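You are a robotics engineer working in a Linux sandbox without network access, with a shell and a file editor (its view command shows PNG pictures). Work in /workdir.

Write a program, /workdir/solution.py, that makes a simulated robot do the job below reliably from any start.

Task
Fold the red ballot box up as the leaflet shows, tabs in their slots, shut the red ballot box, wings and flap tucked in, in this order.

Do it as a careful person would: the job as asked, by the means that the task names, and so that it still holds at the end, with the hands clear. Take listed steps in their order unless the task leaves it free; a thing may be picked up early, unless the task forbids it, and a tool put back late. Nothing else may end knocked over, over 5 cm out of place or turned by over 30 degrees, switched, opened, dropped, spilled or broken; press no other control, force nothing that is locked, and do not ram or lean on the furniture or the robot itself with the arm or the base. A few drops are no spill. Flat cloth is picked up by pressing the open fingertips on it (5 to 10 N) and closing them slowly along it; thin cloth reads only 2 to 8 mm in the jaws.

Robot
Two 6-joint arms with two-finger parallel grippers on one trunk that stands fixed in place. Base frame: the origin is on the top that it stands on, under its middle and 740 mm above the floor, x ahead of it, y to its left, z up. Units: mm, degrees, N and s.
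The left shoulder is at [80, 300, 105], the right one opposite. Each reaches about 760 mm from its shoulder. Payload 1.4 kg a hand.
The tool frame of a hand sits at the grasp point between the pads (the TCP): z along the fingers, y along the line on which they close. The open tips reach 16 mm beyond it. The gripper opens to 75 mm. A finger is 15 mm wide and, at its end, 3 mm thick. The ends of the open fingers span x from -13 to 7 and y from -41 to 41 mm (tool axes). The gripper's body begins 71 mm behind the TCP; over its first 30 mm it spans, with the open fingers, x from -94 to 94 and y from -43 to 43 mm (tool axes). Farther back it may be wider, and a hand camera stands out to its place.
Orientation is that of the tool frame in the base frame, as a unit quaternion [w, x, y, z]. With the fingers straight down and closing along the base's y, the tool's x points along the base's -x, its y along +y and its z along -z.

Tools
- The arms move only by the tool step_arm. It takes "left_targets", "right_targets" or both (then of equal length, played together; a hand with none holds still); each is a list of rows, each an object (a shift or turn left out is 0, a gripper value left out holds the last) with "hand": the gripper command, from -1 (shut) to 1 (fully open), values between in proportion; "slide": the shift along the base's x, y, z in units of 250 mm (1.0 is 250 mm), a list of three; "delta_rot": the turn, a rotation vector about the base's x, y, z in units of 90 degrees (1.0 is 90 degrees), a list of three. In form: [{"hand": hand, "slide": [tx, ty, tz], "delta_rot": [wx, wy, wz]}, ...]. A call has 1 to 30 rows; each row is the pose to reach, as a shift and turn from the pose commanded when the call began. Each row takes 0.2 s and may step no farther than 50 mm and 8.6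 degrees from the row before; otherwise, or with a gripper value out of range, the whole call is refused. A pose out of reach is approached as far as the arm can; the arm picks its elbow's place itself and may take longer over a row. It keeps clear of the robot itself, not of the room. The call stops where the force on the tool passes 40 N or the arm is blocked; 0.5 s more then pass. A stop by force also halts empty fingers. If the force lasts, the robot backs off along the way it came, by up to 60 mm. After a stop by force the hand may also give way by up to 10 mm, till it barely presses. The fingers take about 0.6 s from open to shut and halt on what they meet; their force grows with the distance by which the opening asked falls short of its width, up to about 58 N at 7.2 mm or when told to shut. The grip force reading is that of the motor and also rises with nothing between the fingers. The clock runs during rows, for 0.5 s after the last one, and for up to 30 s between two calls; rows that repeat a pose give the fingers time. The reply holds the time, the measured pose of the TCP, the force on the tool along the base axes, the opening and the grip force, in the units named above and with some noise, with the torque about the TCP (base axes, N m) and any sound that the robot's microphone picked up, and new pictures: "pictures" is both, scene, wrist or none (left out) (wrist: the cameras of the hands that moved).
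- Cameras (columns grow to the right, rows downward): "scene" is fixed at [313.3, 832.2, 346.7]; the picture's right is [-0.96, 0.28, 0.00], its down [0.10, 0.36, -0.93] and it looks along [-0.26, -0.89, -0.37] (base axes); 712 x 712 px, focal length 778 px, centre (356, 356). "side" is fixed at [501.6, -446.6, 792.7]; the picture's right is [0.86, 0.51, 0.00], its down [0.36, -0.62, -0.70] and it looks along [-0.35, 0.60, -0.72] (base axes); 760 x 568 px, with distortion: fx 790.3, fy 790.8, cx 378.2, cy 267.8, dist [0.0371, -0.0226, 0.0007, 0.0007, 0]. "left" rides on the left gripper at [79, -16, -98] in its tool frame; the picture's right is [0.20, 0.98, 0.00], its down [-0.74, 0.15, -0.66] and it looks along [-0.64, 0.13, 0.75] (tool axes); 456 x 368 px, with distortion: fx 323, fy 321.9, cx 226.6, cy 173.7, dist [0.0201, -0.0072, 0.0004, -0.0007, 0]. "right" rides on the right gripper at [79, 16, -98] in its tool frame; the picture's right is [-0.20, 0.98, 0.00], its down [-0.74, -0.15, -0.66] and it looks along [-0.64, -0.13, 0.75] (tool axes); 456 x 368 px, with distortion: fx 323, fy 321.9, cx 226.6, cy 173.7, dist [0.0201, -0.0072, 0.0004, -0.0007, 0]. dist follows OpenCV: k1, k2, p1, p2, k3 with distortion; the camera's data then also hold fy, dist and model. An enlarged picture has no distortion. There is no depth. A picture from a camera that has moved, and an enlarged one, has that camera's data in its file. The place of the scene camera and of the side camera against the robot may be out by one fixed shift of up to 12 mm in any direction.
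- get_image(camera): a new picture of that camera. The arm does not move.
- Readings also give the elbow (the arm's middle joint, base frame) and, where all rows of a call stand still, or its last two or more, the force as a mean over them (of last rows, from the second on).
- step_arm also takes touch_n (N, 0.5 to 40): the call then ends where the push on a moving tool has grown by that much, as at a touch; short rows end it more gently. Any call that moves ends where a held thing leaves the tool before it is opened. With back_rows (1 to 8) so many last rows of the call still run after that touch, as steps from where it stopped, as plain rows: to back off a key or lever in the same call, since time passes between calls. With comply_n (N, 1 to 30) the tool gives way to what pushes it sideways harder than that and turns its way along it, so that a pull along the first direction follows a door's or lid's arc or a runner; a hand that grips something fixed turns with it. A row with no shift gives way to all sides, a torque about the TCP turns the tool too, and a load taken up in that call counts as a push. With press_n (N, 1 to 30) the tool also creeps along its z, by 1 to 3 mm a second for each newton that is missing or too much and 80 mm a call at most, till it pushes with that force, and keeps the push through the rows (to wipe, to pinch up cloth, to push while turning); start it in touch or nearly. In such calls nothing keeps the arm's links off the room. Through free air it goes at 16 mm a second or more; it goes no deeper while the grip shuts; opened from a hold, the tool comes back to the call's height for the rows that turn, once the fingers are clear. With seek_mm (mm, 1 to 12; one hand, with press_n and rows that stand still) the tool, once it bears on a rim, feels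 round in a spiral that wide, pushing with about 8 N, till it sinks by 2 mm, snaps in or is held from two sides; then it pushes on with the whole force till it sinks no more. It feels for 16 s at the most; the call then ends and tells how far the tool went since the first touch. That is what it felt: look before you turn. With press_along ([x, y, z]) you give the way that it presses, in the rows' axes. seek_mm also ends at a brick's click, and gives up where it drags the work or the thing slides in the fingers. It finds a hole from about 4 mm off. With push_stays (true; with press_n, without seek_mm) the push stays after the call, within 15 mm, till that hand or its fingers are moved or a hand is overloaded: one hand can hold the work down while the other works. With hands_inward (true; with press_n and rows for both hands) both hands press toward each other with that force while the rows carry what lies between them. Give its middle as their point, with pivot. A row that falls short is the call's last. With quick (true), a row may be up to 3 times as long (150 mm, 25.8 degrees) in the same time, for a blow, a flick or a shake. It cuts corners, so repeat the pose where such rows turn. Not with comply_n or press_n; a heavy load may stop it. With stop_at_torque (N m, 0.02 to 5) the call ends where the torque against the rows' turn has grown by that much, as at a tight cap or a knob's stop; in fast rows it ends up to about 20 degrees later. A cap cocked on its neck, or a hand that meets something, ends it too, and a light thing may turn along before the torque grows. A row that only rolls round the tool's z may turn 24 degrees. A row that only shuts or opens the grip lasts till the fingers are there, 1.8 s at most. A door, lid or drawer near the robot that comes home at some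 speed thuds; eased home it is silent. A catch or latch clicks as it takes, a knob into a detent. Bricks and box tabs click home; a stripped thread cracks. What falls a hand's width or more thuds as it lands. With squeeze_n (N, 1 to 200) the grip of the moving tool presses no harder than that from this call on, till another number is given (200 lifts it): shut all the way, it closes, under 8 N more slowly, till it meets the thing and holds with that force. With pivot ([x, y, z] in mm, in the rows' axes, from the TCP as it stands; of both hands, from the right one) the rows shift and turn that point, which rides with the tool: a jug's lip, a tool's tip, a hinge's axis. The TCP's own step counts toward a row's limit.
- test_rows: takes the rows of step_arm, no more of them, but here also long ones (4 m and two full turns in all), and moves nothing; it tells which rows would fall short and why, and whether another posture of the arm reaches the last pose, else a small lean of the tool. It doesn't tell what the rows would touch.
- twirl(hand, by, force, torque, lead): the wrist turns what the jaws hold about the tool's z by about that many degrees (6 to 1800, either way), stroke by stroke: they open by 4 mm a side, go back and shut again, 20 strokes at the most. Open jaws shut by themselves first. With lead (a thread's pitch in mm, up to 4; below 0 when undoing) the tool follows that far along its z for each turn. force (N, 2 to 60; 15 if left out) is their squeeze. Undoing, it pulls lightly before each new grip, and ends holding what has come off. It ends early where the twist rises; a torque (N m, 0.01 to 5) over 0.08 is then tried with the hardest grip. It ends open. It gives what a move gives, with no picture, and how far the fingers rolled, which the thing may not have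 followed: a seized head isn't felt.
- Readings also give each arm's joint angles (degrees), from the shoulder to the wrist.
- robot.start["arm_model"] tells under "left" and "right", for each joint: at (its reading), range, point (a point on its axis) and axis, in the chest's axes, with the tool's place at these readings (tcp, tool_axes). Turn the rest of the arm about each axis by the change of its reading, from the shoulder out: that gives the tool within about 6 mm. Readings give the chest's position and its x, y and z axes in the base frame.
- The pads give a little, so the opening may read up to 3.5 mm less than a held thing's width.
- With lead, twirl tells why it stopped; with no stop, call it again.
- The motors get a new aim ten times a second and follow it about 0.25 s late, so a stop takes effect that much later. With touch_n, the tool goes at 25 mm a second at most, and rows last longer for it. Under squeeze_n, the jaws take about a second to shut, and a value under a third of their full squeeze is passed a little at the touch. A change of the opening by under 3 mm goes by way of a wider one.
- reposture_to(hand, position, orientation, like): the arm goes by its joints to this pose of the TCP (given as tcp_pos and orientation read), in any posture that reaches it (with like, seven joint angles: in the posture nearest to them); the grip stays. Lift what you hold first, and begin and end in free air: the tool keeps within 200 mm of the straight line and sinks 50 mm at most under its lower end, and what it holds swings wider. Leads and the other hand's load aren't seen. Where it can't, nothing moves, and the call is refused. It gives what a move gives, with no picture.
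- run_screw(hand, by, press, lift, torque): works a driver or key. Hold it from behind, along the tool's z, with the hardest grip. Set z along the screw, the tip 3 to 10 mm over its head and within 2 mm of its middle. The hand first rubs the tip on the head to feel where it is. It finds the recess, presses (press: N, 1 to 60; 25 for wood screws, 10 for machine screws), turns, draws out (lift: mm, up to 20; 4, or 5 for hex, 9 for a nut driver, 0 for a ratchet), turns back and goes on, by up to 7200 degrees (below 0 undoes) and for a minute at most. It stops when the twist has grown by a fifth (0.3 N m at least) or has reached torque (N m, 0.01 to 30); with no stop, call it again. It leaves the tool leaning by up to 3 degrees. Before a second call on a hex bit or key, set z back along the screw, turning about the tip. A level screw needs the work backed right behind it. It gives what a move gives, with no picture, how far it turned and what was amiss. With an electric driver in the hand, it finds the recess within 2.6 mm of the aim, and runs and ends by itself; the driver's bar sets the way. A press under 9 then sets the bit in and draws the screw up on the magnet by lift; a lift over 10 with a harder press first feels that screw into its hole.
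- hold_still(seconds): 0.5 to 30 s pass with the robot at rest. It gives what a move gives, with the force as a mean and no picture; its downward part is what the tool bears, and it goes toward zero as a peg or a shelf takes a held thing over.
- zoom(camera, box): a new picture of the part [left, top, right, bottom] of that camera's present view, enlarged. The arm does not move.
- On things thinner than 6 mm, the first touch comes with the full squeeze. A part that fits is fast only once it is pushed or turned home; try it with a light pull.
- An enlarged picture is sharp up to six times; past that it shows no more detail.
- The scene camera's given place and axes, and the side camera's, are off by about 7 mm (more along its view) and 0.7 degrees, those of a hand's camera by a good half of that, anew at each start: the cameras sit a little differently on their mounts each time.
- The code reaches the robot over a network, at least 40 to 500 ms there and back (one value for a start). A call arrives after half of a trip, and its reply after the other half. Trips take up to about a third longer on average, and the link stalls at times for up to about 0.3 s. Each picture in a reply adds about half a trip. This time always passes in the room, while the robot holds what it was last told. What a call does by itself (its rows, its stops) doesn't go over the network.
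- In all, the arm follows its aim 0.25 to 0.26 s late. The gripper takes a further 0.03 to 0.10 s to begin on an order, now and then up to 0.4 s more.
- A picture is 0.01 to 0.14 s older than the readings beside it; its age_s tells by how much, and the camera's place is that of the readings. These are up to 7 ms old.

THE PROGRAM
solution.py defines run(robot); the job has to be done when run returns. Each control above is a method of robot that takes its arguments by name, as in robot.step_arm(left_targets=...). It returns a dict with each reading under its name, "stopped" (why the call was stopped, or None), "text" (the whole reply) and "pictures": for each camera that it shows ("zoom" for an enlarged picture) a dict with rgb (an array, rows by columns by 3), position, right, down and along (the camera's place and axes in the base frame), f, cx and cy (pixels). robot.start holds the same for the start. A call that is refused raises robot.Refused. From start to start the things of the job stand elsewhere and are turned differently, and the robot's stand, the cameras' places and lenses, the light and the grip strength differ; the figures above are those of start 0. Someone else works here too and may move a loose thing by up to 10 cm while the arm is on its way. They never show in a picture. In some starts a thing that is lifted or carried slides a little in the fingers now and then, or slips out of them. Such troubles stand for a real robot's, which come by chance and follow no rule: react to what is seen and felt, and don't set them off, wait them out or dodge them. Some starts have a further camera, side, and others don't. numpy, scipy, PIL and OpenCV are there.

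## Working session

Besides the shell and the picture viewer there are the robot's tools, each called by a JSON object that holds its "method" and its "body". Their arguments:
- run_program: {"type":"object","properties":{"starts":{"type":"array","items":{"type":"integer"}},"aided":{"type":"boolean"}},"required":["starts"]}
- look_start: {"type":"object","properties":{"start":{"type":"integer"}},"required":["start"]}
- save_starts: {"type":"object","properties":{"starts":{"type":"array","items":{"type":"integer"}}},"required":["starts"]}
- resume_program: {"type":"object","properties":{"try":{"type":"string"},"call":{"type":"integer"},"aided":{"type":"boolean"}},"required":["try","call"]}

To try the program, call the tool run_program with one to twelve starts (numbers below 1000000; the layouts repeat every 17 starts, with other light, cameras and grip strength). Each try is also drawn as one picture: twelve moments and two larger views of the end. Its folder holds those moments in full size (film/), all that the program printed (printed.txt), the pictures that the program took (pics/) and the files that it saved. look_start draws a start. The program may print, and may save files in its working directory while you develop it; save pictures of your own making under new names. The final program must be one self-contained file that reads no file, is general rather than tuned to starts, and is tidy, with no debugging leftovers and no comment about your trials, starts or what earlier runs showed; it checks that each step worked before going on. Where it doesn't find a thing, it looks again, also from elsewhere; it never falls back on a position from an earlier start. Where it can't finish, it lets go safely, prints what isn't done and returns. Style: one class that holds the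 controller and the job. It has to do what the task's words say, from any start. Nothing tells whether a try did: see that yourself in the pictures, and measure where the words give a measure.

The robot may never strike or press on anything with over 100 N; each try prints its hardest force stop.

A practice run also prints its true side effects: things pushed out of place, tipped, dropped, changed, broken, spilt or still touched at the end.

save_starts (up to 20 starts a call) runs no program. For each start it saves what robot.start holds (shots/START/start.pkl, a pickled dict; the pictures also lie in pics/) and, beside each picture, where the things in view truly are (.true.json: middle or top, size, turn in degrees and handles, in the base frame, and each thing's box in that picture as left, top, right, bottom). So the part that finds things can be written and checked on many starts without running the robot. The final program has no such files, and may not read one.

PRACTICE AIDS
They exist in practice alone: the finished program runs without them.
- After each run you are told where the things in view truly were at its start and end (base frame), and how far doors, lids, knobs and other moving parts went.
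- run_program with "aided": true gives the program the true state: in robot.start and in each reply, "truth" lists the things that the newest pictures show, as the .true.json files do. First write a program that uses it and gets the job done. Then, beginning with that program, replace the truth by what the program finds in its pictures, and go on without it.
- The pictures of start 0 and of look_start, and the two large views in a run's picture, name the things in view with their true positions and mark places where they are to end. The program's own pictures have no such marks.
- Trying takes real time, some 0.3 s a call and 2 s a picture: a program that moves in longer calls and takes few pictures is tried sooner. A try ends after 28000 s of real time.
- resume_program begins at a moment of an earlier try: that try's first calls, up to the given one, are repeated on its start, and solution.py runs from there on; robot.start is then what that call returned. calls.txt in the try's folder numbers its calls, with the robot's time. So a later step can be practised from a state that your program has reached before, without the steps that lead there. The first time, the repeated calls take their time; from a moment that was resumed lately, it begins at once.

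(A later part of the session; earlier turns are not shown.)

```bash
cd /workdir && cat dev/a_geo.py
```

```text
import re
from itertools import product
from types import SimpleNamespace

import cv2
import numpy as np
from scipy.spatial import ConvexHull
from scipy.spatial.distance import cdist
from scipy.spatial.transform import Rotation

# ---------------------------------------------------------------- rotations

def turn(x=0.0, y=0.0, z=0.0):
    """Rotation matrix of a rotation vector in degrees."""
    size = (x * x + y * y + z * z) ** 0.5
    if size < 1e-9:
        return np.eye(3)
    k = np.array([[0, -z, y], [z, 0, -x], [-y, x, 0]]) / size
    return np.eye(3) + np.sin(np.radians(size)) * k + (1 - np.cos(np.radians(size))) * k @ k


def turn_of(matrix):
    return Rotation.from_matrix(matrix).as_rotvec(degrees=True)


def unit(v):
    v = np.asarray(v, float)
    return v / np.linalg.norm(v)


def axes(z, x):
    """Axes with the given z, and x as near to the given one as can be."""
    z = unit(z)
    x = unit(x - z * (z @ x))
    return np.column_stack([x, np.cross(z, x), z])


def sind(a):
    return np.sin(np.radians(a))


def cosd(a):
    return np.cos(np.radians(a))

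# ---------------------------------------------------------------- the arms
# A tool pose is (place of the middle of the fingertips, axes).

HANDS = ("left", "right")
SIGN = {"left": 1, "right": -1}
OTHER = {"left": "right", "right": "left"}
SHOULDER = {h: np.array([60.0, 300.0 * SIGN[h], 105.0]) for h in HANDS}
LOW = np.array([-148, -88, 2, -88, 2, -118.0])
HIGH = np.array([173, 118, 175, 88, 178, 118.0])
DOWN = np.diag([-1.0, 1.0, -1.0])
TIP = 16.0                                                  # fingertips beyond the TCP
GIVE = np.degrees(1 / np.array([80, 80, 80, 10, 10, 10.0]))  # servo, degrees per N m
FLEX = np.array([0.09, 0.09, 0.08, 0.9, 1.3, 0.9])           # behind the motors, degrees per N m


def chain(hand, q):
    """Tool pose, a point on each joint's axis, and those axes."""
    s = SIGN[hand]
    r = turn(z=-s * q[0])
    p1 = SHOULDER[hand] + 20 * r[:, 0]
    side = r[:, 1]
    p2 = p1 + r @ turn(y=q[1]) @ [0, 0, 264]
    p3 = p2 + r @ turn(y=q[1] + q[2] - 90) @ [245, 0, 60]
    r = r @ turn(y=q[1] + q[2] + q[3] - 180)
    p4, ahead = p3 - 73.9 * r[:, 2], r[:, 0]
    r = r @ turn(x=s * (q[4] - 90)) @ turn(z=s * q[5])
    return ((p4 + r @ [-44, 0, -166.4 - TIP], r @ DOWN), np.array([SHOULDER[hand], p1, p2, p3, p4, p4]),
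            np.array([[0, 0, -s], side, side, side, s * ahead, s * r[:, 2]]))


def joints_for(hand, pose):
    """Joint angles for a tool pose; out of reach, those of the stretched arm."""
    s, (p, r) = SIGN[hand], pose
    wrist = p - (166.4 + TIP) * r[:, 2] - 44 * r[:, 0] - SHOULDER[hand]
    azimuth = np.degrees(np.arctan2(wrist[1], wrist[0]))
    m = turn(z=-azimuth) @ r @ DOWN
    pitch, yaw, roll = np.degrees([np.arctan2(m[0, 2], m[2, 2]), -np.arcsin(np.clip(m[1, 2], -1, 1)),
                                   np.arctan2(m[1, 0], m[1, 1])])
    out, up = np.hypot(*wrist[:2]) - 20 + 73.9 * sind(pitch), wrist[2] + 73.9 * cosd(pitch)
    fore = np.hypot(245, 60)
    bend = np.arccos(np.clip((out ** 2 + up ** 2 - 264 ** 2 - fore ** 2) / (2 * 264 * fore), -1, 1))
    shoulder = np.degrees(np.arctan2(out, up) - np.arctan2(fore * np.sin(bend), 264 + fore * np.cos(bend)))
    elbow = np.degrees(bend + np.arctan2(60, 245))
    return np.array([-s * azimuth, shoulder, elbow, (pitch - shoulder - elbow) % 360 - 180, 90 + s * yaw, s * roll])


def joint_room(q):
    return min((q - LOW).min(), (HIGH - q).min(), q[2] - 20)


def torques(hand, q, force, at=(0, 0, 0)):
    """Joint torques (N m) of a force at a point of the tool."""
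    (p, r), points, lines = chain(hand, q)
    return (np.cross(p + r @ at - points, force) * lines).sum(1) / 1000


def sag(hand, q):
    """How far the arm's own weight bends each joint."""
    (p, r), pts, lines = chain(hand, q)
    where = np.array([(pts[1] + pts[2]) / 2, (pts[2] + pts[3]) / 2,
                      (pts[3] + pts[4]) / 2 + 30 * SIGN[hand] * lines[4], pts[4] + 20 * r[:, 2],
                      p + r @ [-40, 0, -116]])
    weight = 9.81 * np.array([1.47, 0.98, 0.47, 0.4, 0.55])
    load = np.zeros(6)
    for j in range(1, 6):
        lever = weight[j - 1:] @ (where[j - 1:] - pts[j])
        load[j] = (lever[0] * lines[j, 1] - lever[1] * lines[j, 0]) / 1000
    return FLEX * load


def true_pose(hand, q, error, bent=None):
    """Where the tool is at motor angles q; error: stand shift, stand turn, joint offsets."""
    p, r = chain(hand, q + error[6:12] + (sag(hand, q) if bent is None else bent))[0]
    stand = turn(*error[3:6])
    return SHOULDER[hand] + error[:3] + stand @ (p - SHOULDER[hand]), stand @ r


def motor_angles(hand, pose, error):
    """The inverse of true_pose."""
    stand = turn(*error[3:6]).T
    q = joints_for(hand, (SHOULDER[hand] + stand @ (pose[0] - SHOULDER[hand] - error[:3]), stand @ pose[1]))
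    return q - error[6:12] - sag(hand, q - error[6:12])


def block(xs, ys, zs):
    return np.array([[x, y, z] for x in xs for y in ys for z in zs], float)


# One finger, from its tip back: (z, how far it reaches toward -x, thickness).
FINGER = [(0, -6, 2), (-20, -23, 5.5), (-50, -50, 17), (-68, -88, 26), (-87, -92, 26)]
FINGER_BLOCKS = [np.vstack([block((x, 7), (0, t), (z,)) for z, x, t in pair]) for pair in zip(FINGER, FINGER[1:])]
PALM = block((-94, 12), (-48, 48), (-87, -117))
FINGER_HULLS = [ConvexHull(b).equations for b in FINGER_BLOCKS]
PALM_HULL = ConvexHull(PALM).equations
MAST = [((0, 0, 5), (0, 0, 35), 52), ((0, 0, 50), (0, 0, 85), 38), ((0, 0, 80), (-170, 0, 650), 22)]


def arm_rods(hand, q, error):
    """The arm behind the palm as rods (end, end, radius)."""
    (p, r), pts, lines = chain(hand, q + error[6:12])
    side, ahead, y = lines[1], SIGN[hand] * lines[4], -16 * SIGN[hand]
    knee = pts[2] + turn(*(side * -63)) @ unit(pts[3] - pts[2]) * 60
    rods = [(pts[0] - [0, 0, 100], pts[0], 42), (pts[1] - 15 * side, pts[1] + 15 * side, 46), (pts[1], pts[2], 42),
            (pts[2] - 20 * side, pts[2] + 20 * side, 50), (pts[2], knee, 50), (knee, pts[3], 38),
            (pts[3] - 12 * side, pts[3] + 12 * side, 42), (pts[3], pts[4], 38), (pts[4], pts[4] + 75 * ahead, 40),
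            (p + r @ [-44, 0, -125], pts[4], 32), (p + r @ [-20, 0, -141], p + r @ [80, y, -124], 7),
            (p + r @ [85, y, -121], p + r @ [87, y, -123], 19)]
    stand = turn(*error[3:6])
    return [(*(SHOULDER[hand] + error[:3] + stand @ (e - SHOULDER[hand]) for e in (a, b)), size) for a, b, size in rods]


def balls_of(rods):
    """Rods as rows of (x, y, z, radius)."""
    return np.array([[*(np.array(a) + t * np.subtract(b, a)), size] for a, b, size in rods
                     for t in np.linspace(0, 1, 2 + int(np.linalg.norm(np.subtract(b, a)) / max(size, 15)))])


FINGER_SKIN = np.array([[x, y, -z] for z in (0, 7, 14, 21, 30, 40, 50, 59, 68, 78)
                        for reach, thick in [[np.interp(z, [-f[0] for f in FINGER], [f[k] for f in FINGER]) for k in (1, 2)]]
                        for x in np.linspace(reach, 6.5, 2 + int(-reach / 14)) for y in (0, thick)])
BLADE_SKIN = np.array([[x, y, -z] for z in range(0, 69, 2)
                       for reach, thick in [[np.interp(z, [-f[0] for f in FINGER], [f[k] for f in FINGER]) for k in (1, 2)]]
                       for x in (reach, 6.5) for y in (-thick, thick)])
PALM_SKIN = block(np.linspace(-94, 12, 7), np.linspace(-48, 48, 7), (-87, -117))
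MAST_BALLS = balls_of(MAST)


def hand_skin(pose, opening):
    """Points on fingers and palm as rows of (x, y, z, 0)."""
    finger = FINGER_SKIN + [0, opening / 2, 0]
    points = np.vstack([finger, finger * [1, -1, 1], PALM_SKIN]) @ pose[1].T + pose[0]
    return np.column_stack([points, np.zeros(len(points))])


def gap(a, b):
    """Least distance between two sets of balls."""
    return (cdist(a[:, :3], b[:, :3]) - a[:, 3:] - b[:, 3]).min()


def arm_shape(hand, q, opening, error):
    """Balls that cover an arm: its root, its middle, and its hand."""
    rods = arm_rods(hand, q, error)
    return (balls_of(rods[:3]), balls_of(rods[3:9]),
            np.vstack([hand_skin(true_pose(hand, q, error, 0), opening), balls_of(rods[9:])]))


SWEEP = np.array([6, 6, 5.5, 4.5, 3.5, 1.8])  # about how far the hand goes, mm per degree of each joint


def free_way(start, goal, is_free):
    """Joint angles to pass on a free way from start to goal (two growing trees, then short cuts), or None."""
    random = np.random.default_rng(0)

    def reach(a, b, most=np.inf):
        """How far it is free from a toward b."""
        count = int(np.linalg.norm((b - a) * SWEEP) / 14) + 1
        for k in range(count):
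            if k >= most or not is_free(a + (b - a) * (k + 1) / count):
                return a + (b - a) * k / count
        return b

    def grow(tree, target, most):
        branch = min(tree, key=lambda way: np.linalg.norm((way[-1] - target) * SWEEP))
        end = reach(branch[-1], target, most)
        if not np.array_equal(end, branch[-1]):
            branch = branch + [end]
            tree.append(branch)
        return branch

    trees, way = [[[start]], [[goal]]], [start, goal] if reach(start, goal) is goal else None
    for k in range(0 if way else 600):
        near = start + (goal - start) * random.uniform() + random.normal(size=6) * (140 + k / 2) / SWEEP
        one = grow(trees[k % 2], np.clip(near, LOW + 4, HIGH - 4), 10)
        two = grow(trees[1 - k % 2], one[-1], np.inf)
        if np.array_equal(one[-1], two[-1]):
            way = two + one[-2::-1] if k % 2 else one + two[-2::-1]
            break
    if way is None:
        return None
    short, k = [], 0
    while k < len(way) - 1:
        k = next(j for j in range(len(way) - 1, k, -1) if j == k + 1 or reach(way[k], way[j]) is way[j])
        short.append(way[k])
    return short


def tool_turns(leans):
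    """Tool axes that lean from straight down by these angles, to all sides and with any roll."""
    return [turn(lean * cosd(side), lean * sind(side)) @ turn(z=roll) @ DOWN
            for lean in leans for side in range(0, 360, 30 if lean else 360) for roll in range(0, 360, 45)]


def blade_turns(inward, leans, slants=(0, 20, -20, 40, -40)):
    """Tool axes whose flat side faces a direction, leaning back from it and slanting across it."""
    across = np.cross(inward, (0, 0, 1))
    return [axes(cosd(slant) * (sind(lean) * np.array(inward) - [0, 0, cosd(lean)]) + sind(slant) * across, side * across)
            for lean in leans for slant in slants for side in (1, -1)]


def rod_distance(a0, a1, b0, b1):
    """Distance between segments; the arguments broadcast."""
    u, v, w = a1 - a0, b1 - b0, a0 - b0
    uu, vv, uv, uw, vw = ((m * n).sum(-1) for m, n in ((u, u), (v, v), (u, v), (u, w), (v, w)))
    s = np.clip((uv * vw - vv * uw) / (uu * vv - uv * uv + 1e-9), 0, 1)
    t = np.clip((uv * s + vw) / (vv + 1e-9), 0, 1)
    s = np.clip((uv * t - uw) / (uu + 1e-9), 0, 1)
    return np.linalg.norm(w + s[..., None] * u - t[..., None] * v, axis=-1)

# ---------------------------------------------------------------- the box
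# Box axes: x along the floor, y toward the lid, z up. Panels are given as they lie in the flat blank:
# (parent, point on the crease, direction of the crease, outline).

def both_halves(half):
    return half + [(-x, y) for x, y in half[::-1]]


def make_panels():
    ear = [(95, 59.7), (143, 59.7), (146.5, 63), (146.5, 101.5), (122, 115), (95, 117)]
    wing = [(87, 122), (96, 123), (106, 127.5), (116, 136), (126, 148), (134, 159), (141, 170), (141, 203), (87, 222)]
    flap = [(82.7, 228.7), (82.7, 266), (81.2, 273.7), (76.8, 280.1), (70.4, 284.5), (62.7, 286)]
    panels = {"floor": (None, (0, 0), (1, 0), both_halves([(98.1, -56.5), (98.1, 56.5)])),
              "front": ("floor", (0, -56.5), (-1, 0), both_halves([(95, -119.3), (95, -56.5)])),
              "back": ("floor", (0, 56.5), (1, 0), both_halves([(95, 56.5), (95, 119.6)])),
              "lid": ("back", (0, 119.6), (1, 0), both_halves([(87.5, 119.6), (87.5, 228.7)])),
              "flap": ("lid", (0, 228.7), (1, 0), both_halves(flap))}
    for s, end in ((1, "+"), (-1, "-")):
        for name, parent, crease, outline in (
                ("front ear", "front", 95, [(x, -y) for x, y in ear]), ("back ear", "back", 95, ear),
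                ("outer", "floor", 98.1, [(98.1, -57.8), (161.2, -57.8), (161.2, 57.8), (98.1, 57.8)]),
                ("top", "outer" + end, 161.2, [(161.2, -53.7), (168, -53.7), (168, 53.7), (161.2, 53.7)]),
                ("inner", "top" + end, 168, [(168, -53.7), (228.3, -51), (228.3, 51), (168, 53.7)]),
                ("wing", "lid", 87, wing)):
            panels[name + end] = (parent, (s * crease, 0), (0, -s), [(s * x, y) for x, y in outline])
    return panels


PANELS = make_panels()
NAMES = list(PANELS)
INDEX = {name: i for i, name in enumerate(NAMES)}
HOLES = {"floor": [[(a * 88.8, b * 18), (a * 93.6, b * 18), (a * 93.6, b * 41.5), (a * 88.8, b * 41.5)]
                   for a in (1, -1) for b in (1, -1)],
         "lid": [both_halves([(45, 154.5), (45, 162.5)])],
         "front": [[(10 * cosd(a), 10 * sind(a) - 119.3) for a in range(0, 181, 30)]]}
MOMENT = {"front": 210, "back": 210, "lid": 190, "flap": 180, "outer": 130, "top": 120, "inner": 120, "wing": 110,
          "front ear": 62, "back ear": 62}  # N mm at which a crease yields
MARK = {1: "+", -1: "-"}  # the ends of the box
HALF = 1.5  # half the card's thickness


def sprung(angle):
    """Where a crease comes to rest after a fold to this angle."""
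    return 0.6 * angle - 4


def anticlockwise(outline):
    p = np.array(outline, float)
    q = np.roll(p, -1, 0)
    return p if (p[:, 0] * q[:, 1] - p[:, 1] * q[:, 0]).sum() > 0 else p[::-1]


def half_planes(outline):
    p = anticlockwise(outline)
    e = np.roll(p, -1, 0) - p
    n = np.column_stack([e[:, 1], -e[:, 0]]) / np.linalg.norm(e, axis=1)[:, None]
    return n.T, (n * p).sum(1)


BORDERS = [half_planes(PANELS[name][3]) for name in NAMES]
HOLE_BORDERS = [[half_planes(hole) for hole in HOLES.get(name, [])] for name in NAMES]


def on_panel(i, xy):
    normals, offsets = BORDERS[i]
    inside = (xy @ normals < offsets).all(1)
    for normals, offsets in HOLE_BORDERS[i]:
        inside &= ~(xy @ normals < offsets).all(1)
    return inside


def rim_samples(step):
    """Rows of (panel, x, y, direction x, direction y) along all edges."""
    rows = []
    for i, name in enumerate(NAMES):
        for ring in [anticlockwise(PANELS[name][3])] + [anticlockwise(h)[::-1] for h in HOLES.get(name, [])]:
            for a, b in zip(ring, np.roll(ring, -1, 0)):
                t, count = unit(b - a), max(1, round(np.linalg.norm(b - a) / step))
                for p in a + np.outer((np.arange(count) + 0.5) / count, b - a):
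                    at_tab = abs(p[0]) > 228 and 17 < abs(p[1]) < 43
                    if not at_tab and on_panel(i, (p + [-t[1] / 2, t[0] / 2])[None])[0]:
                        rows.append([i, *p, *t])
    return np.array(rows)


RIM = rim_samples(4)
# The state of the box: x, y, z, yaw, tilt about its x and y, then the angle of every crease.
STATE = {name: i for i, name in enumerate(["x", "y", "z", "yaw", "tilt x", "tilt y"] + NAMES[1:])}


def panel_frames(state):
    """For each panel the turn and shift that take the flat blank to the base frame."""
    r, p = np.empty((len(NAMES), 3, 3)), np.empty((len(NAMES), 3))
    r[0], p[0] = turn(z=state[3]) @ turn(state[4], state[5]), state[:3] + [0, 0, HALF]
    for i, name in enumerate(NAMES[1:], 1):
        parent, (x, y), (dx, dy), _ = PANELS[name]
        j, fold = INDEX[parent], turn(dx * state[5 + i], dy * state[5 + i])
        r[i], p[i] = r[j] @ fold, p[j] + r[j] @ ([x, y, 0] - fold @ [x, y, 0])
    return r, p


def first_hit(frames, origin, rays):
    """How far along each ray the card is met; infinite where it is not."""
    nearest = np.full(len(rays), np.inf)
    for i, (r, p) in enumerate(zip(*frames)):
        o, d = (origin - p) @ r, rays @ r
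        t = (np.sign(o[2]) * HALF - o[2]) / np.where(abs(d[:, 2]) < 1e-9, 1e-9, d[:, 2])
        met = (t > 0) & (t < nearest) & on_panel(i, o[:2] + t[:, None] * d[:, :2])
        nearest[met] = t[met]
    return nearest


def card_distance(frames, points, names=NAMES):
    """Distance of each point from the named panels."""
    nearest = np.full(len(points), np.inf)
    for i in map(INDEX.get, names):
        flat = (points - frames[1][i]) @ frames[0][i]
        beside = (flat[:, :2] @ BORDERS[i][0] - BORDERS[i][1]).max(1)
        nearest = np.minimum(nearest, np.hypot(beside.clip(0), (abs(flat[:, 2]) - HALF).clip(0)))
    return nearest
```

```bash
cd /workdir && cat dev/c_ctl.py
```

```text
class Unfinished(Exception):
    """A step of the job could not be done."""


class BallotBoxJob:
    """Controller and job: calibrates on the blank, then folds the box step by step."""

    ARM_SPREAD = np.array([9, 9, 4, 0.6, 1.2, 0.3, 1.2, 1.2, 1.2, 2.5, 2, 4, 4, 4, 4, 0.6, 0.6, 0.6])
    CAMERA_SPREAD = np.array([8, 8, 8, 0.7, 0.7, 0.7])

    def __init__(self, robot):
        self.robot = robot
        self.reading = robot.start
        self.box = np.zeros(len(STATE))
        self.clicks = 0
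        self.edge = np.inf                               # x of the table's far edge
        self.error = {h: np.zeros(18) for h in HANDS}    # stand, joint offsets, camera mount
        self.mount, self.eye, self.fixed = {}, {}, {}
        self.holder = self.handle = None                 # the hand that grips the front wall, and its pose there
        self.braced = None
        self.unsure = set()
        self.sent = {h: self.read_pose(h) for h in HANDS}
        self.grip = {h: 75.0 for h in HANDS}
        self.home = {h: np.array([0, 15, 82, 78, 90, 0.0]) for h in HANDS}
        self.load = {h: (np.zeros(3), np.zeros(3)) for h in HANDS}    # force, and where on the tool
        for name, picture in robot.start["pictures"].items():
            view = make_view(picture, name)
            if name in HANDS:
                p, r = chain(name, np.delete(robot.start["arm_model"][name]["at"], 2))[0]
                self.mount[name], self.eye[name] = ((view.given[0] - p) @ r, r.T @ view.given[1]), view
            else:
                self.fixed[name], self.error[name] = view, np.zeros(6)

    # ------------------------------------------------------------ readings

    def call(self, control, **arguments):
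        reply = getattr(self.robot, control)(**arguments)
        if "left_tcp_pos" in reply:
            self.reading = reply
        self.clicks += "".join(re.findall("heard: .*", reply["text"])).count("click")
        return reply

    def read_pose(self, hand):
        r = Rotation.from_quat(np.roll(self.reading[hand + "_orientation"], -1)).as_matrix()
        return self.reading[hand + "_tcp_pos"] + TIP * r[:, 2], r

    def joints(self, hand):
        return joints_for(hand, self.read_pose(hand))

    def pose(self, hand):
        """Where the tool truly is, bent by what it pushes with."""
        q = self.joints(hand)
        return true_pose(hand, q, self.error[hand], sag(hand, q) - FLEX * torques(hand, q, *self.load[hand]))

    def opening(self, hand):
        return self.reading[hand + "_gripper_width"]

    def force(self, hand):
        """The force on the tool along the box's axes."""
        return np.array(self.reading.get(hand + "_mean force", self.reading[hand + "_contact_force"])) @ self.box_axes()

    def box_axes(self):
        return turn(z=self.box[3])

    def to_base(self, point):
        return self.box_axes() @ point + [self.box[0], self.box[1], 0]

    def to_box(self, point):
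        return (point - np.array([self.box[0], self.box[1], 0])) @ self.box_axes()

    def tip(self, hand):
        return self.to_box(self.pose(hand)[0])

    def state(self, angles=()):
        state = self.box.copy()
        for name, value in dict(angles).items():
            state[STATE[name]] = value
        return state

    def spot(self, panel, point, angles=()):
        """Place and axes of a point of the flat blank, in the box's axes, with some creases at other angles."""
        state = np.r_[np.zeros(6), self.state(angles)[6:]]
        r, p = (part[INDEX[panel]] for part in panel_frames(state))
        return r @ point + p, r

    def angle(self, name):
        return self.box[STATE[name]]

    # ------------------------------------------------------------ motion

    def aim(self, place, r, push=(0, 0, 0), grip=None, at=(0, 0, 0), angles=(), box=None, touch=()):
        """A waypoint in the box's axes: the place for the tool's point `at`, tool axes and the force to push with.

        The box may by then have other crease angles, or stand elsewhere (x, y, z, yaw)."""
        state = self.state(angles)
        state[:4] = state[:4] if box is None else box
        b = turn(z=state[3])
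        return SimpleNamespace(pose=(b @ (place - r @ at) + [*state[:2], 0], b @ r), load=(b @ push, np.array(at)),
                               grip=grip, state=state, touch=touch)

    def moved(self, aim, by, push=0.0, grip=None):
        """An aim shifted along the box's axes, with a share of its push."""
        return SimpleNamespace(pose=(aim.pose[0] + turn(z=aim.state[3]) @ by, aim.pose[1]), state=aim.state,
                               touch=aim.touch, load=(push * aim.load[0], aim.load[1]), grip=aim.grip if grip is None else grip)

    def command(self, hand, aim):
        """The motor angles to ask for, so that the soft arm gets to an aim."""
        q = motor_angles(hand, aim.pose, self.error[hand])
        return q + (GIVE + FLEX) * torques(hand, q, *aim.load)

    def move(self, step=25.0, hold=0, **ways):
        """Takes one or both hands through their waypoints, in step with each other."""
        ways = {h: w if isinstance(w, list) else [w] for h, w in ways.items()}
        self.drive({h: [(self.command(h, a), a.grip) for a in w] for h, w in ways.items()}, step, hold)
        for hand, way in ways.items():
            self.load[hand] = way[-1].load

    def drive(self, ways, step=25.0, hold=0):
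        """Plays lists of (motor angles, opening), straight in joint space between them."""
        rows, now = {h: [] for h in ways}, {h: joints_for(h, self.sent[h]) for h in ways}
        for k in range(max(map(len, ways.values()))):
            goals = {h: (np.clip(w[min(k, len(w) - 1)][0], LOW + 1, HIGH - 1), w[min(k, len(w) - 1)][1])
                     for h, w in ways.items()}
            count = 1
            for hand, (q, _) in goals.items():
                poses = [chain(hand, now[hand] + (q - now[hand]) * t)[0] for t in np.linspace(0, 1, 5)]
                for (p0, r0), (p1, r1) in zip(poses, poses[1:]):
                    count = max(count, int(4 * max(np.linalg.norm(p1 - p0) / step,
                                                   np.linalg.norm(turn_of(r1 @ r0.T)) / 7.5) + 0.999))
            for hand, (q, grip) in goals.items():
                self.grip[hand] = self.grip[hand] if grip is None else grip
                rows[hand] += [(now[hand] + (q - now[hand]) * (i + 1) / count, self.grip[hand]) for i in range(count)]
                now[hand] = q
        rows = {h: r + r[-1:] * hold for h, r in rows.items()}
        for first in range(0, max(map(len, rows.values())), 30):
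            targets = {}
            for hand, all_rows in rows.items():
                (p0, r0), part = self.sent[hand], [(chain(hand, q)[0], grip) for q, grip in all_rows[first:first + 30]]
                targets[hand + "_targets"] = [
                    {"slide": ((p - TIP * r[:, 2] - p0 + TIP * r0[:, 2]) / 250).tolist(),
                     "delta_rot": (turn_of(r @ r0.T) / 90).tolist(), "hand": float(np.clip(grip / 37.5 - 1, -1, 1))}
                    for (p, r), grip in part]
                self.sent[hand] = part[-1][0]
            reply = self.call("step_arm", **targets)
            if reply["stopped"] or "out of reach" in reply["text"]:
                rest = {h: [(joints_for(h, self.sent[h]), None)] for h in HANDS}
                self.sent, self.unsure = {h: self.read_pose(h) for h in HANDS}, set(HANDS)
                slid = re.search(r"row (\d+) \((\w+) hand\): the held thing left", reply["text"])
                if slid and slid[2] != self.holder:
                    return self.drive({**rest, **{h: r[first + int(slid[1]) - 1:] for h, r in rows.items()}}, step)
                raise Unfinished(reply["stopped"] or "a pose was out of reach")

    def shape(self, hand):
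        return np.vstack(arm_shape(hand, self.joints(hand), self.opening(hand), self.error[hand]))

    def rooms(self, hand, q, opening, frames, other, touch=None):
        """How far an arm keeps from its own root, the mast, the other arm, the table and the card.

        At work the fingers need less room, and none from the panels that they are to touch."""
        root, middle, tool = arm_shape(hand, q, opening, self.error[hand])
        outer = np.vstack([middle, tool])
        size, slack = outer[:, 3], np.zeros(len(outer))
        if touch is not None:
            slack[len(middle):][:2 * len(FINGER_SKIN)] = np.tile(np.minimum(2.2 + FINGER_SKIN[:, 2] / 36, 1), 2)
        table = np.where(outer[:, 0] > self.edge, np.hypot(outer[:, 0] - self.edge, outer[:, 2].clip(0)), outer[:, 2])
        card = np.minimum(card_distance(frames, outer[:, :3], [n for n in NAMES if n not in (touch or ())]) + 8 * slack,
                          card_distance(frames, outer[:, :3], touch or ()) + 35 * slack)
        return np.array([gap(tool, root), gap(outer, MAST_BALLS), gap(np.vstack([root, outer]), other),
                         (table + 35 * slack - size).min(), (card - size).min()])

    def sweep(self, hand, way):
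        """Balls that cover an arm along a way."""
        return np.vstack([np.vstack(arm_shape(hand, motor_angles(hand, a.pose, self.error[hand]), a.grip or 0,
                                              self.error[hand])) for a in way[::-2]])

    def room(self, hand, way, other, floor=-np.inf):
        """The least room along a way; the count ends once it is under the floor."""
        least = np.inf
        for aim in way[-1:] + way[:-1]:
            q, asked = motor_angles(hand, aim.pose, self.error[hand]), self.command(hand, aim)
            least = min(least, 3 * joint_room(q), 3 * joint_room(asked) + 6)
            if least > floor:
                root, _, tool = arm_shape(hand, asked, aim.grip or 0, self.error[hand])
                least = min(least, gap(tool, root) + 3,
                            *self.rooms(hand, q, aim.grip or 0, panel_frames(aim.state), other, aim.touch))
            if least <= floor:
                break
        return least

    def roomiest(self, hand, ways, other=None, enough=25):
        """The first of some ways that has room enough, or else the one with the most room."""
        other, best, most = self.shape(OTHER[hand]) if other is None else other, None, 3
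        for way in ways:
            room = self.room(hand, way, other, most)
            if room > most:
                best, most = way, room
            if most >= enough:
                break
        if best is None:
            raise Unfinished(f"the {hand} hand has no room to work")
        return best

    def anchor(self, hand, aim):
        """Notes that the lid now rides on a hand that was sent to this aim."""
        self.braced = SimpleNamespace(hand=hand, aim=aim, pose=self.pose(hand))

    def follow(self, hand, way, within=2.0, tries=4, offset=np.zeros(3)):
        """Goes through aims and corrects for what the soft arm lacks; gives the last correction.

        A hand that holds the lid pushes back, and the aims ride along with it."""
        way, brace = way if isinstance(way, list) else [way], self.braced
        for k, aim in enumerate(way + way[-1:] * tries):
            aims, goal = {hand: self.moved(aim, offset, 1)}, aim.pose[0]
            if brace:
                at = (goal - brace.pose[0]) @ brace.pose[1]
                aims[brace.hand] = SimpleNamespace(pose=brace.aim.pose, load=(-aim.load[0], at), grip=None)
            self.move(hold=1, **aims)
            if brace:
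                p, r = self.pose(brace.hand)
                goal = p + r @ at
                if self.verbose: print('   drift',ints((goal-aim.pose[0])@self.box_axes()))
            lack = (goal - self.pose(hand)[0]) @ turn(z=aim.state[3])
            self.trace(hand, aim, lack, offset)
            if k >= len(way) - 1 and np.linalg.norm(lack) < within:
                break
            offset = np.clip(offset + 0.8 * np.clip(lack, -12, 12), -25, 25)
        return offset

    def travel(self, hand, goal, grip=None, margin=20, hold=0):
        """Takes a hand through free air to an aim or to motor angles."""
        if isinstance(goal, SimpleNamespace):
            goal, grip = motor_angles(hand, goal.pose, self.error[hand]), goal.grip
        start, grip = joints_for(hand, self.sent[hand]), self.grip[hand] if grip is None else grip
        goal, frames, other = np.clip(goal, LOW + 1, HIGH - 1), panel_frames(self.box), self.shape(OTHER[hand])
        opening = max(grip, self.grip[hand])
        ends = [(q, self.rooms(hand, q, opening, frames, other)) for q in (start, goal)]

        def is_free(q):
            need = np.min([room - 3 + 0.1 * np.linalg.norm((q - end) * SWEEP) for end, room in ends], 0)
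            return (self.rooms(hand, q, opening, frames, other) > np.minimum(need, margin)).all()

        way = free_way(start, goal, is_free)
        if way is None:
            raise Unfinished(f"there is no free way for the {hand} hand")
        self.load[hand] = np.zeros((2, 3))
        self.drive({hand: [(q, grip) for q in way]}, 45, hold)
        if hand in self.unsure:
            self.take_over(hand, self.sent[hand])

    def take_over(self, hand, pose):
        """Sets the commanded pose, which the robot does not tell, to a known one near the hand."""
        p, r = self.sent[hand] = pose
        self.call("reposture_to", hand=hand, position=(p - TIP * r[:, 2]).tolist(),
                  orientation=np.roll(Rotation.from_matrix(r).as_quat(), 1).tolist())
        self.unsure.discard(hand)

    # ------------------------------------------------------------ looking

    def camera_pose(self, view, error=None):
        error = self.error[view.camera] if error is None else error
        if view.camera not in HANDS:
            return view.given[0] + error[:3], view.given[1] @ turn(*error[3:])
        p, r = true_pose(view.camera, view.joints[view.camera], error, view.bent)
        place, look = self.mount[view.camera]
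        return p + r @ (place + error[12:15]), r @ look @ turn(*error[15:])

    def note_robot(self, view):
        """Stores with a view how the robot stood."""
        view.joints = {h: self.joints(h) for h in HANDS}
        view.openings = {h: self.opening(h) for h in HANDS}
        if view.camera in HANDS:
            hand, (place, look) = view.camera, self.mount[view.camera]
            r = view.given[1] @ look.T
            q = view.joints[hand] = joints_for(hand, (view.given[0] - r @ place, r))
            view.bent = sag(hand, q) - FLEX * torques(hand, q, *self.load[hand])
        self.mask_robot(view, self.error)
        return view

    def mask_robot(self, view, errors):
        view.rods, view.hands = list(MAST), []
        for hand, q in view.joints.items():
            own, margin = hand == view.camera, 7 if errors[hand].any() else 18
            view.hands.append((true_pose(hand, q, errors[hand], view.bent if own else None), view.openings[hand],
                               5 if own else margin))
            view.rods += [(a, b, size + margin - 3) for a, b, size in arm_rods(hand, q, errors[hand])[:9 if own else 12]]

    def picture(self, camera):
        """A new view; a fixed camera is zoomed in on the box."""
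        if camera in HANDS:
            return self.note_robot(make_view(self.call("get_image", camera=camera)["pictures"][camera], camera))
        whole, (r, p) = self.fixed[camera], panel_frames(self.box)
        panel = RIM[:, 0].astype(int)
        pixels = project(whole, self.camera_pose(whole), np.einsum("nij,nj->ni", r[panel, :, :2], RIM[:, 1:3]) + p[panel])
        middle = (pixels.min(0) + pixels.max(0)) / 2
        half = whole.size * np.clip((np.ptp(pixels, axis=0) / whole.size).max() * 0.65, 0.1, 0.5)
        middle = np.clip(middle, half, whole.size - half)
        box = [int(v) for v in (*(middle - half), *(middle + half))]
        return self.note_robot(make_view(self.call("zoom", camera=camera, box=box)["pictures"]["zoom"], camera))

    def spread(self, shift=0.0, yaw=0.0, tilt=0.0, **creases):
        spread = np.zeros(len(STATE))
        spread[:6] = shift, shift, tilt, yaw, tilt, tilt
        for name, value in creases.items():
            spread[STATE[name]] = value
        return spread

    def fit_box(self, views, spread, reaches=(14, 9, 5, 3, 3), start=None):
        """Fits the box's state to views; each hand camera may be off by a little."""
        poses, n = [self.camera_pose(v) for v in views], len(STATE)
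        slack = [[0.25] * 2 if v.camera in HANDS else [0, 0] for v in views]

        def model(x):
            frames = panel_frames(x[:n])
            return [((p, r @ turn(*x[n + 2 * k:n + 2 * k + 2])), frames) for k, (p, r) in enumerate(poses)]

        none = np.zeros(2 * len(views))
        fit = fit_edges(views, model, np.r_[self.box if start is None else start, none], np.r_[self.box, none],
                        np.r_[spread, np.ravel(slack)], reaches)
        fit.x = fit.x[:n]
        return fit

    # ------------------------------------------------------------ calibration

    def find_blank(self):
        views = [self.note_robot(make_view(self.call("get_image", camera=c)["pictures"][c], c)) for c in self.fixed]
        score, (x, y, yaw) = search_blank(views, [self.camera_pose(v) for v in views])
        self.box[:] = 0
        self.box[[0, 1, 3]] = x, y, yaw
        return score

    def survey_aims(self, hand):
        """Varied postures from which the hand's camera sees much of the blank."""
        s, frames, random = SIGN[hand], panel_frames(self.box), np.random.default_rng(0)
        view = self.eye[hand]
        place, look = self.mount[hand]
        options = []
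        for _ in range(1500):
            tip = self.to_base([random.uniform(-130, 130), random.uniform(-120, 100), random.uniform(50, 150)])
            r = (turn(z=np.degrees(np.arctan2(tip[1] - 300 * s, tip[0] - 60))) @ turn(y=random.uniform(-45, 15))
                 @ turn(x=random.uniform(-45, 45)) @ turn(z=random.uniform(-100, 100)) @ DOWN)
            q = joints_for(hand, (tip, r))
            if joint_room(q) < 10 or s * tip[1] < -70 or not self.is_roomy(hand, q):
                continue
            view.rods, view.hands = MAST, [((tip, r), 0, 5)]
            pixels = silhouette(view, (tip + r @ place, r @ look), frames, RIM[::3])[2]
            if len(pixels) > 30:
                options.append((np.sqrt(len(pixels)) * np.linalg.det(np.cov(pixels.T)) ** 0.25, q))
            if len(options) >= 90:
                break
        options = [q for _, q in sorted(options, key=lambda o: -o[0])[:45]]
        chosen = options[:1]
        while len(chosen) < min(8, len(options)):
            chosen.append(max(options, key=lambda q: min(np.linalg.norm((q - c) * [2, 2, 2, 1.5, 1.5, 0.6])
                                                         for c in chosen)))
        return chosen[:1] + sorted(chosen[1:], key=lambda q: q[5])

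    def is_roomy(self, hand, q):
        """Whether the uncalibrated hand stays over the blank, well above it and away from the robot."""
        root, middle, tool = arm_shape(hand, q, 0, self.error[hand])
        depth = self.to_box(tool[:, :3])[:, 1]
        return ((tool[:, 2] - tool[:, 3]).min() > 40 and gap(tool, root) > 25 and depth.max() < 230
                and depth.min() > -260 and gap(np.vstack([middle, tool]), MAST_BALLS) > 40)

    def calibrate(self):
        """Finds the errors of arms and cameras, and the blank's place, from pictures of the flat blank."""
        views = [self.picture(c) for c in self.fixed]
        self.adjust(views, [], (14, 9, 5, 3))
        apexes = []
        for hand in HANDS:
            for k, q in enumerate(self.survey_aims(hand)):
                self.travel(hand, q, 0, 30, hold=2)
                views.append(self.picture(hand))
                self.add_view(views, k == 0)
            apexes += self.see_fingertips(hand, views)
            self.travel(hand, self.home[hand], 0)
        return self.adjust(views, apexes, (5, 3, 3))

    def add_view(self, views, first):
        """Brings the newest hand view into the calibration of its arm."""
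        view, frames = views[-1], panel_frames(self.box)
        hand, pose = view.camera, self.camera_pose(view)
        du, dv = np.degrees(picture_shift(view, pose, frames, 54 if first else 36) / view.focal)

        def moved(x):
            return pose[0] + x[:3], pose[1] @ turn(*x[3:])

        def follow(x):
            p, r = moved(x)
            tool = r @ (self.mount[hand][1] @ turn(*self.error[hand][15:])).T
            k = HANDS.index(hand)
            view.hands[k] = ((p - tool @ (self.mount[hand][0] + self.error[hand][12:15]), tool), *view.hands[k][1:])

        fit = fit_edges([view], lambda x: [(moved(x), frames)], [0, 0, 0, dv, -du, 0], np.zeros(6),
                        np.array([10, 10, 10, 4, 4, 4.0]), (16, 12, 8, 5, 3, 3), before=follow)
        if fit.share[0] < 0.6:
            views.pop()
            return
        view.match = match_edges(view, moved(fit.x), frames, 2)
        own = [v for v in views if v.camera == hand]

        def errors(x):
            return np.concatenate([edge_errors(v, self.camera_pose(v, x), frames, v.match) / 3 for v in own]
                                  + [x / self.ARM_SPREAD])

        x = self.error[hand].copy()
        for _ in range(3):
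            base = errors(x)
            x -= np.linalg.lstsq(np.column_stack([(errors(x + d) - base) / 0.02 for d in 0.02 * np.eye(18)]), base,
                                 rcond=None)[0]
        self.error[hand] = x

    def see_fingertips(self, hand, views):
        """Pixels of the fingertips, open and shut, seen against the plain floor of the blank."""
        end = np.sign(self.to_box(SHOULDER[hand])[0])
        options = [axes((0, 0.45 * y, -1), (0, y, 0)) for y in (1, -1)]
        options = [self.aim((10 * end, 0, 40), r) for r in options]
        aim = max(options, key=lambda a: joint_room(self.command(hand, a)))
        found = []
        for grip, sides in ((75, (1, -1)), (0, (0,))):
            aim.grip = grip
            self.travel(hand, aim, hold=5)
            view = self.picture(hand)
            views.append(view)
            p, r = self.pose(hand)
            for side in sides:
                point = np.array([5.7, side * (self.opening(hand) / 2 + 1.1), -0.5])
                guess, behind = project(view, self.camera_pose(view), p + np.array([point, point - [0, 0, 8]]) @ r.T)
                apex = finger_apex(view, guess, unit(guess - behind))
                if apex is not None:
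                    found.append((view, point, apex))
        return found

    def adjust(self, views, apexes, reaches):
        """One fit of the blank's place and all errors to all views."""
        names = sorted({v.camera for v in views})
        spreads = [self.ARM_SPREAD if c in HANDS else self.CAMERA_SPREAD for c in names]
        cuts = np.cumsum([3] + [len(s) for s in spreads])

        def errors_of(x):
            return {**self.error, **dict(zip(names, np.split(x, cuts)[1:]))}

        def model(x):
            state, errors = np.zeros(len(STATE)), errors_of(x)
            state[[0, 1, 3]] = x[:3]
            frames = panel_frames(state)
            return [(self.camera_pose(v, errors[v.camera]), frames) for v in views]

        def apex_errors(x):
            out = [np.zeros(0)]
            for view, point, pixel in apexes:
                error, (place, look) = errors_of(x)[view.camera], self.mount[view.camera]
                out.append((project(view, (place + error[12:15], look @ turn(*error[15:])), point) - pixel) / 0.5)
            return np.concatenate(out)

        def mask(x):
            for view in views:
                self.mask_robot(view, errors_of(x))

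        x = np.concatenate([self.box[[0, 1, 3]]] + [self.error[c] for c in names])
        fit = fit_edges(views, model, x, np.r_[x[:3], np.zeros(len(x) - 3)], np.concatenate([[50, 50, 20]] + spreads),
                        reaches, apex_errors, mask)
        self.box[[0, 1, 3]], self.error = fit.x[:3], errors_of(fit.x)
        fit.apex = apex_errors(fit.x)
        return fit
```

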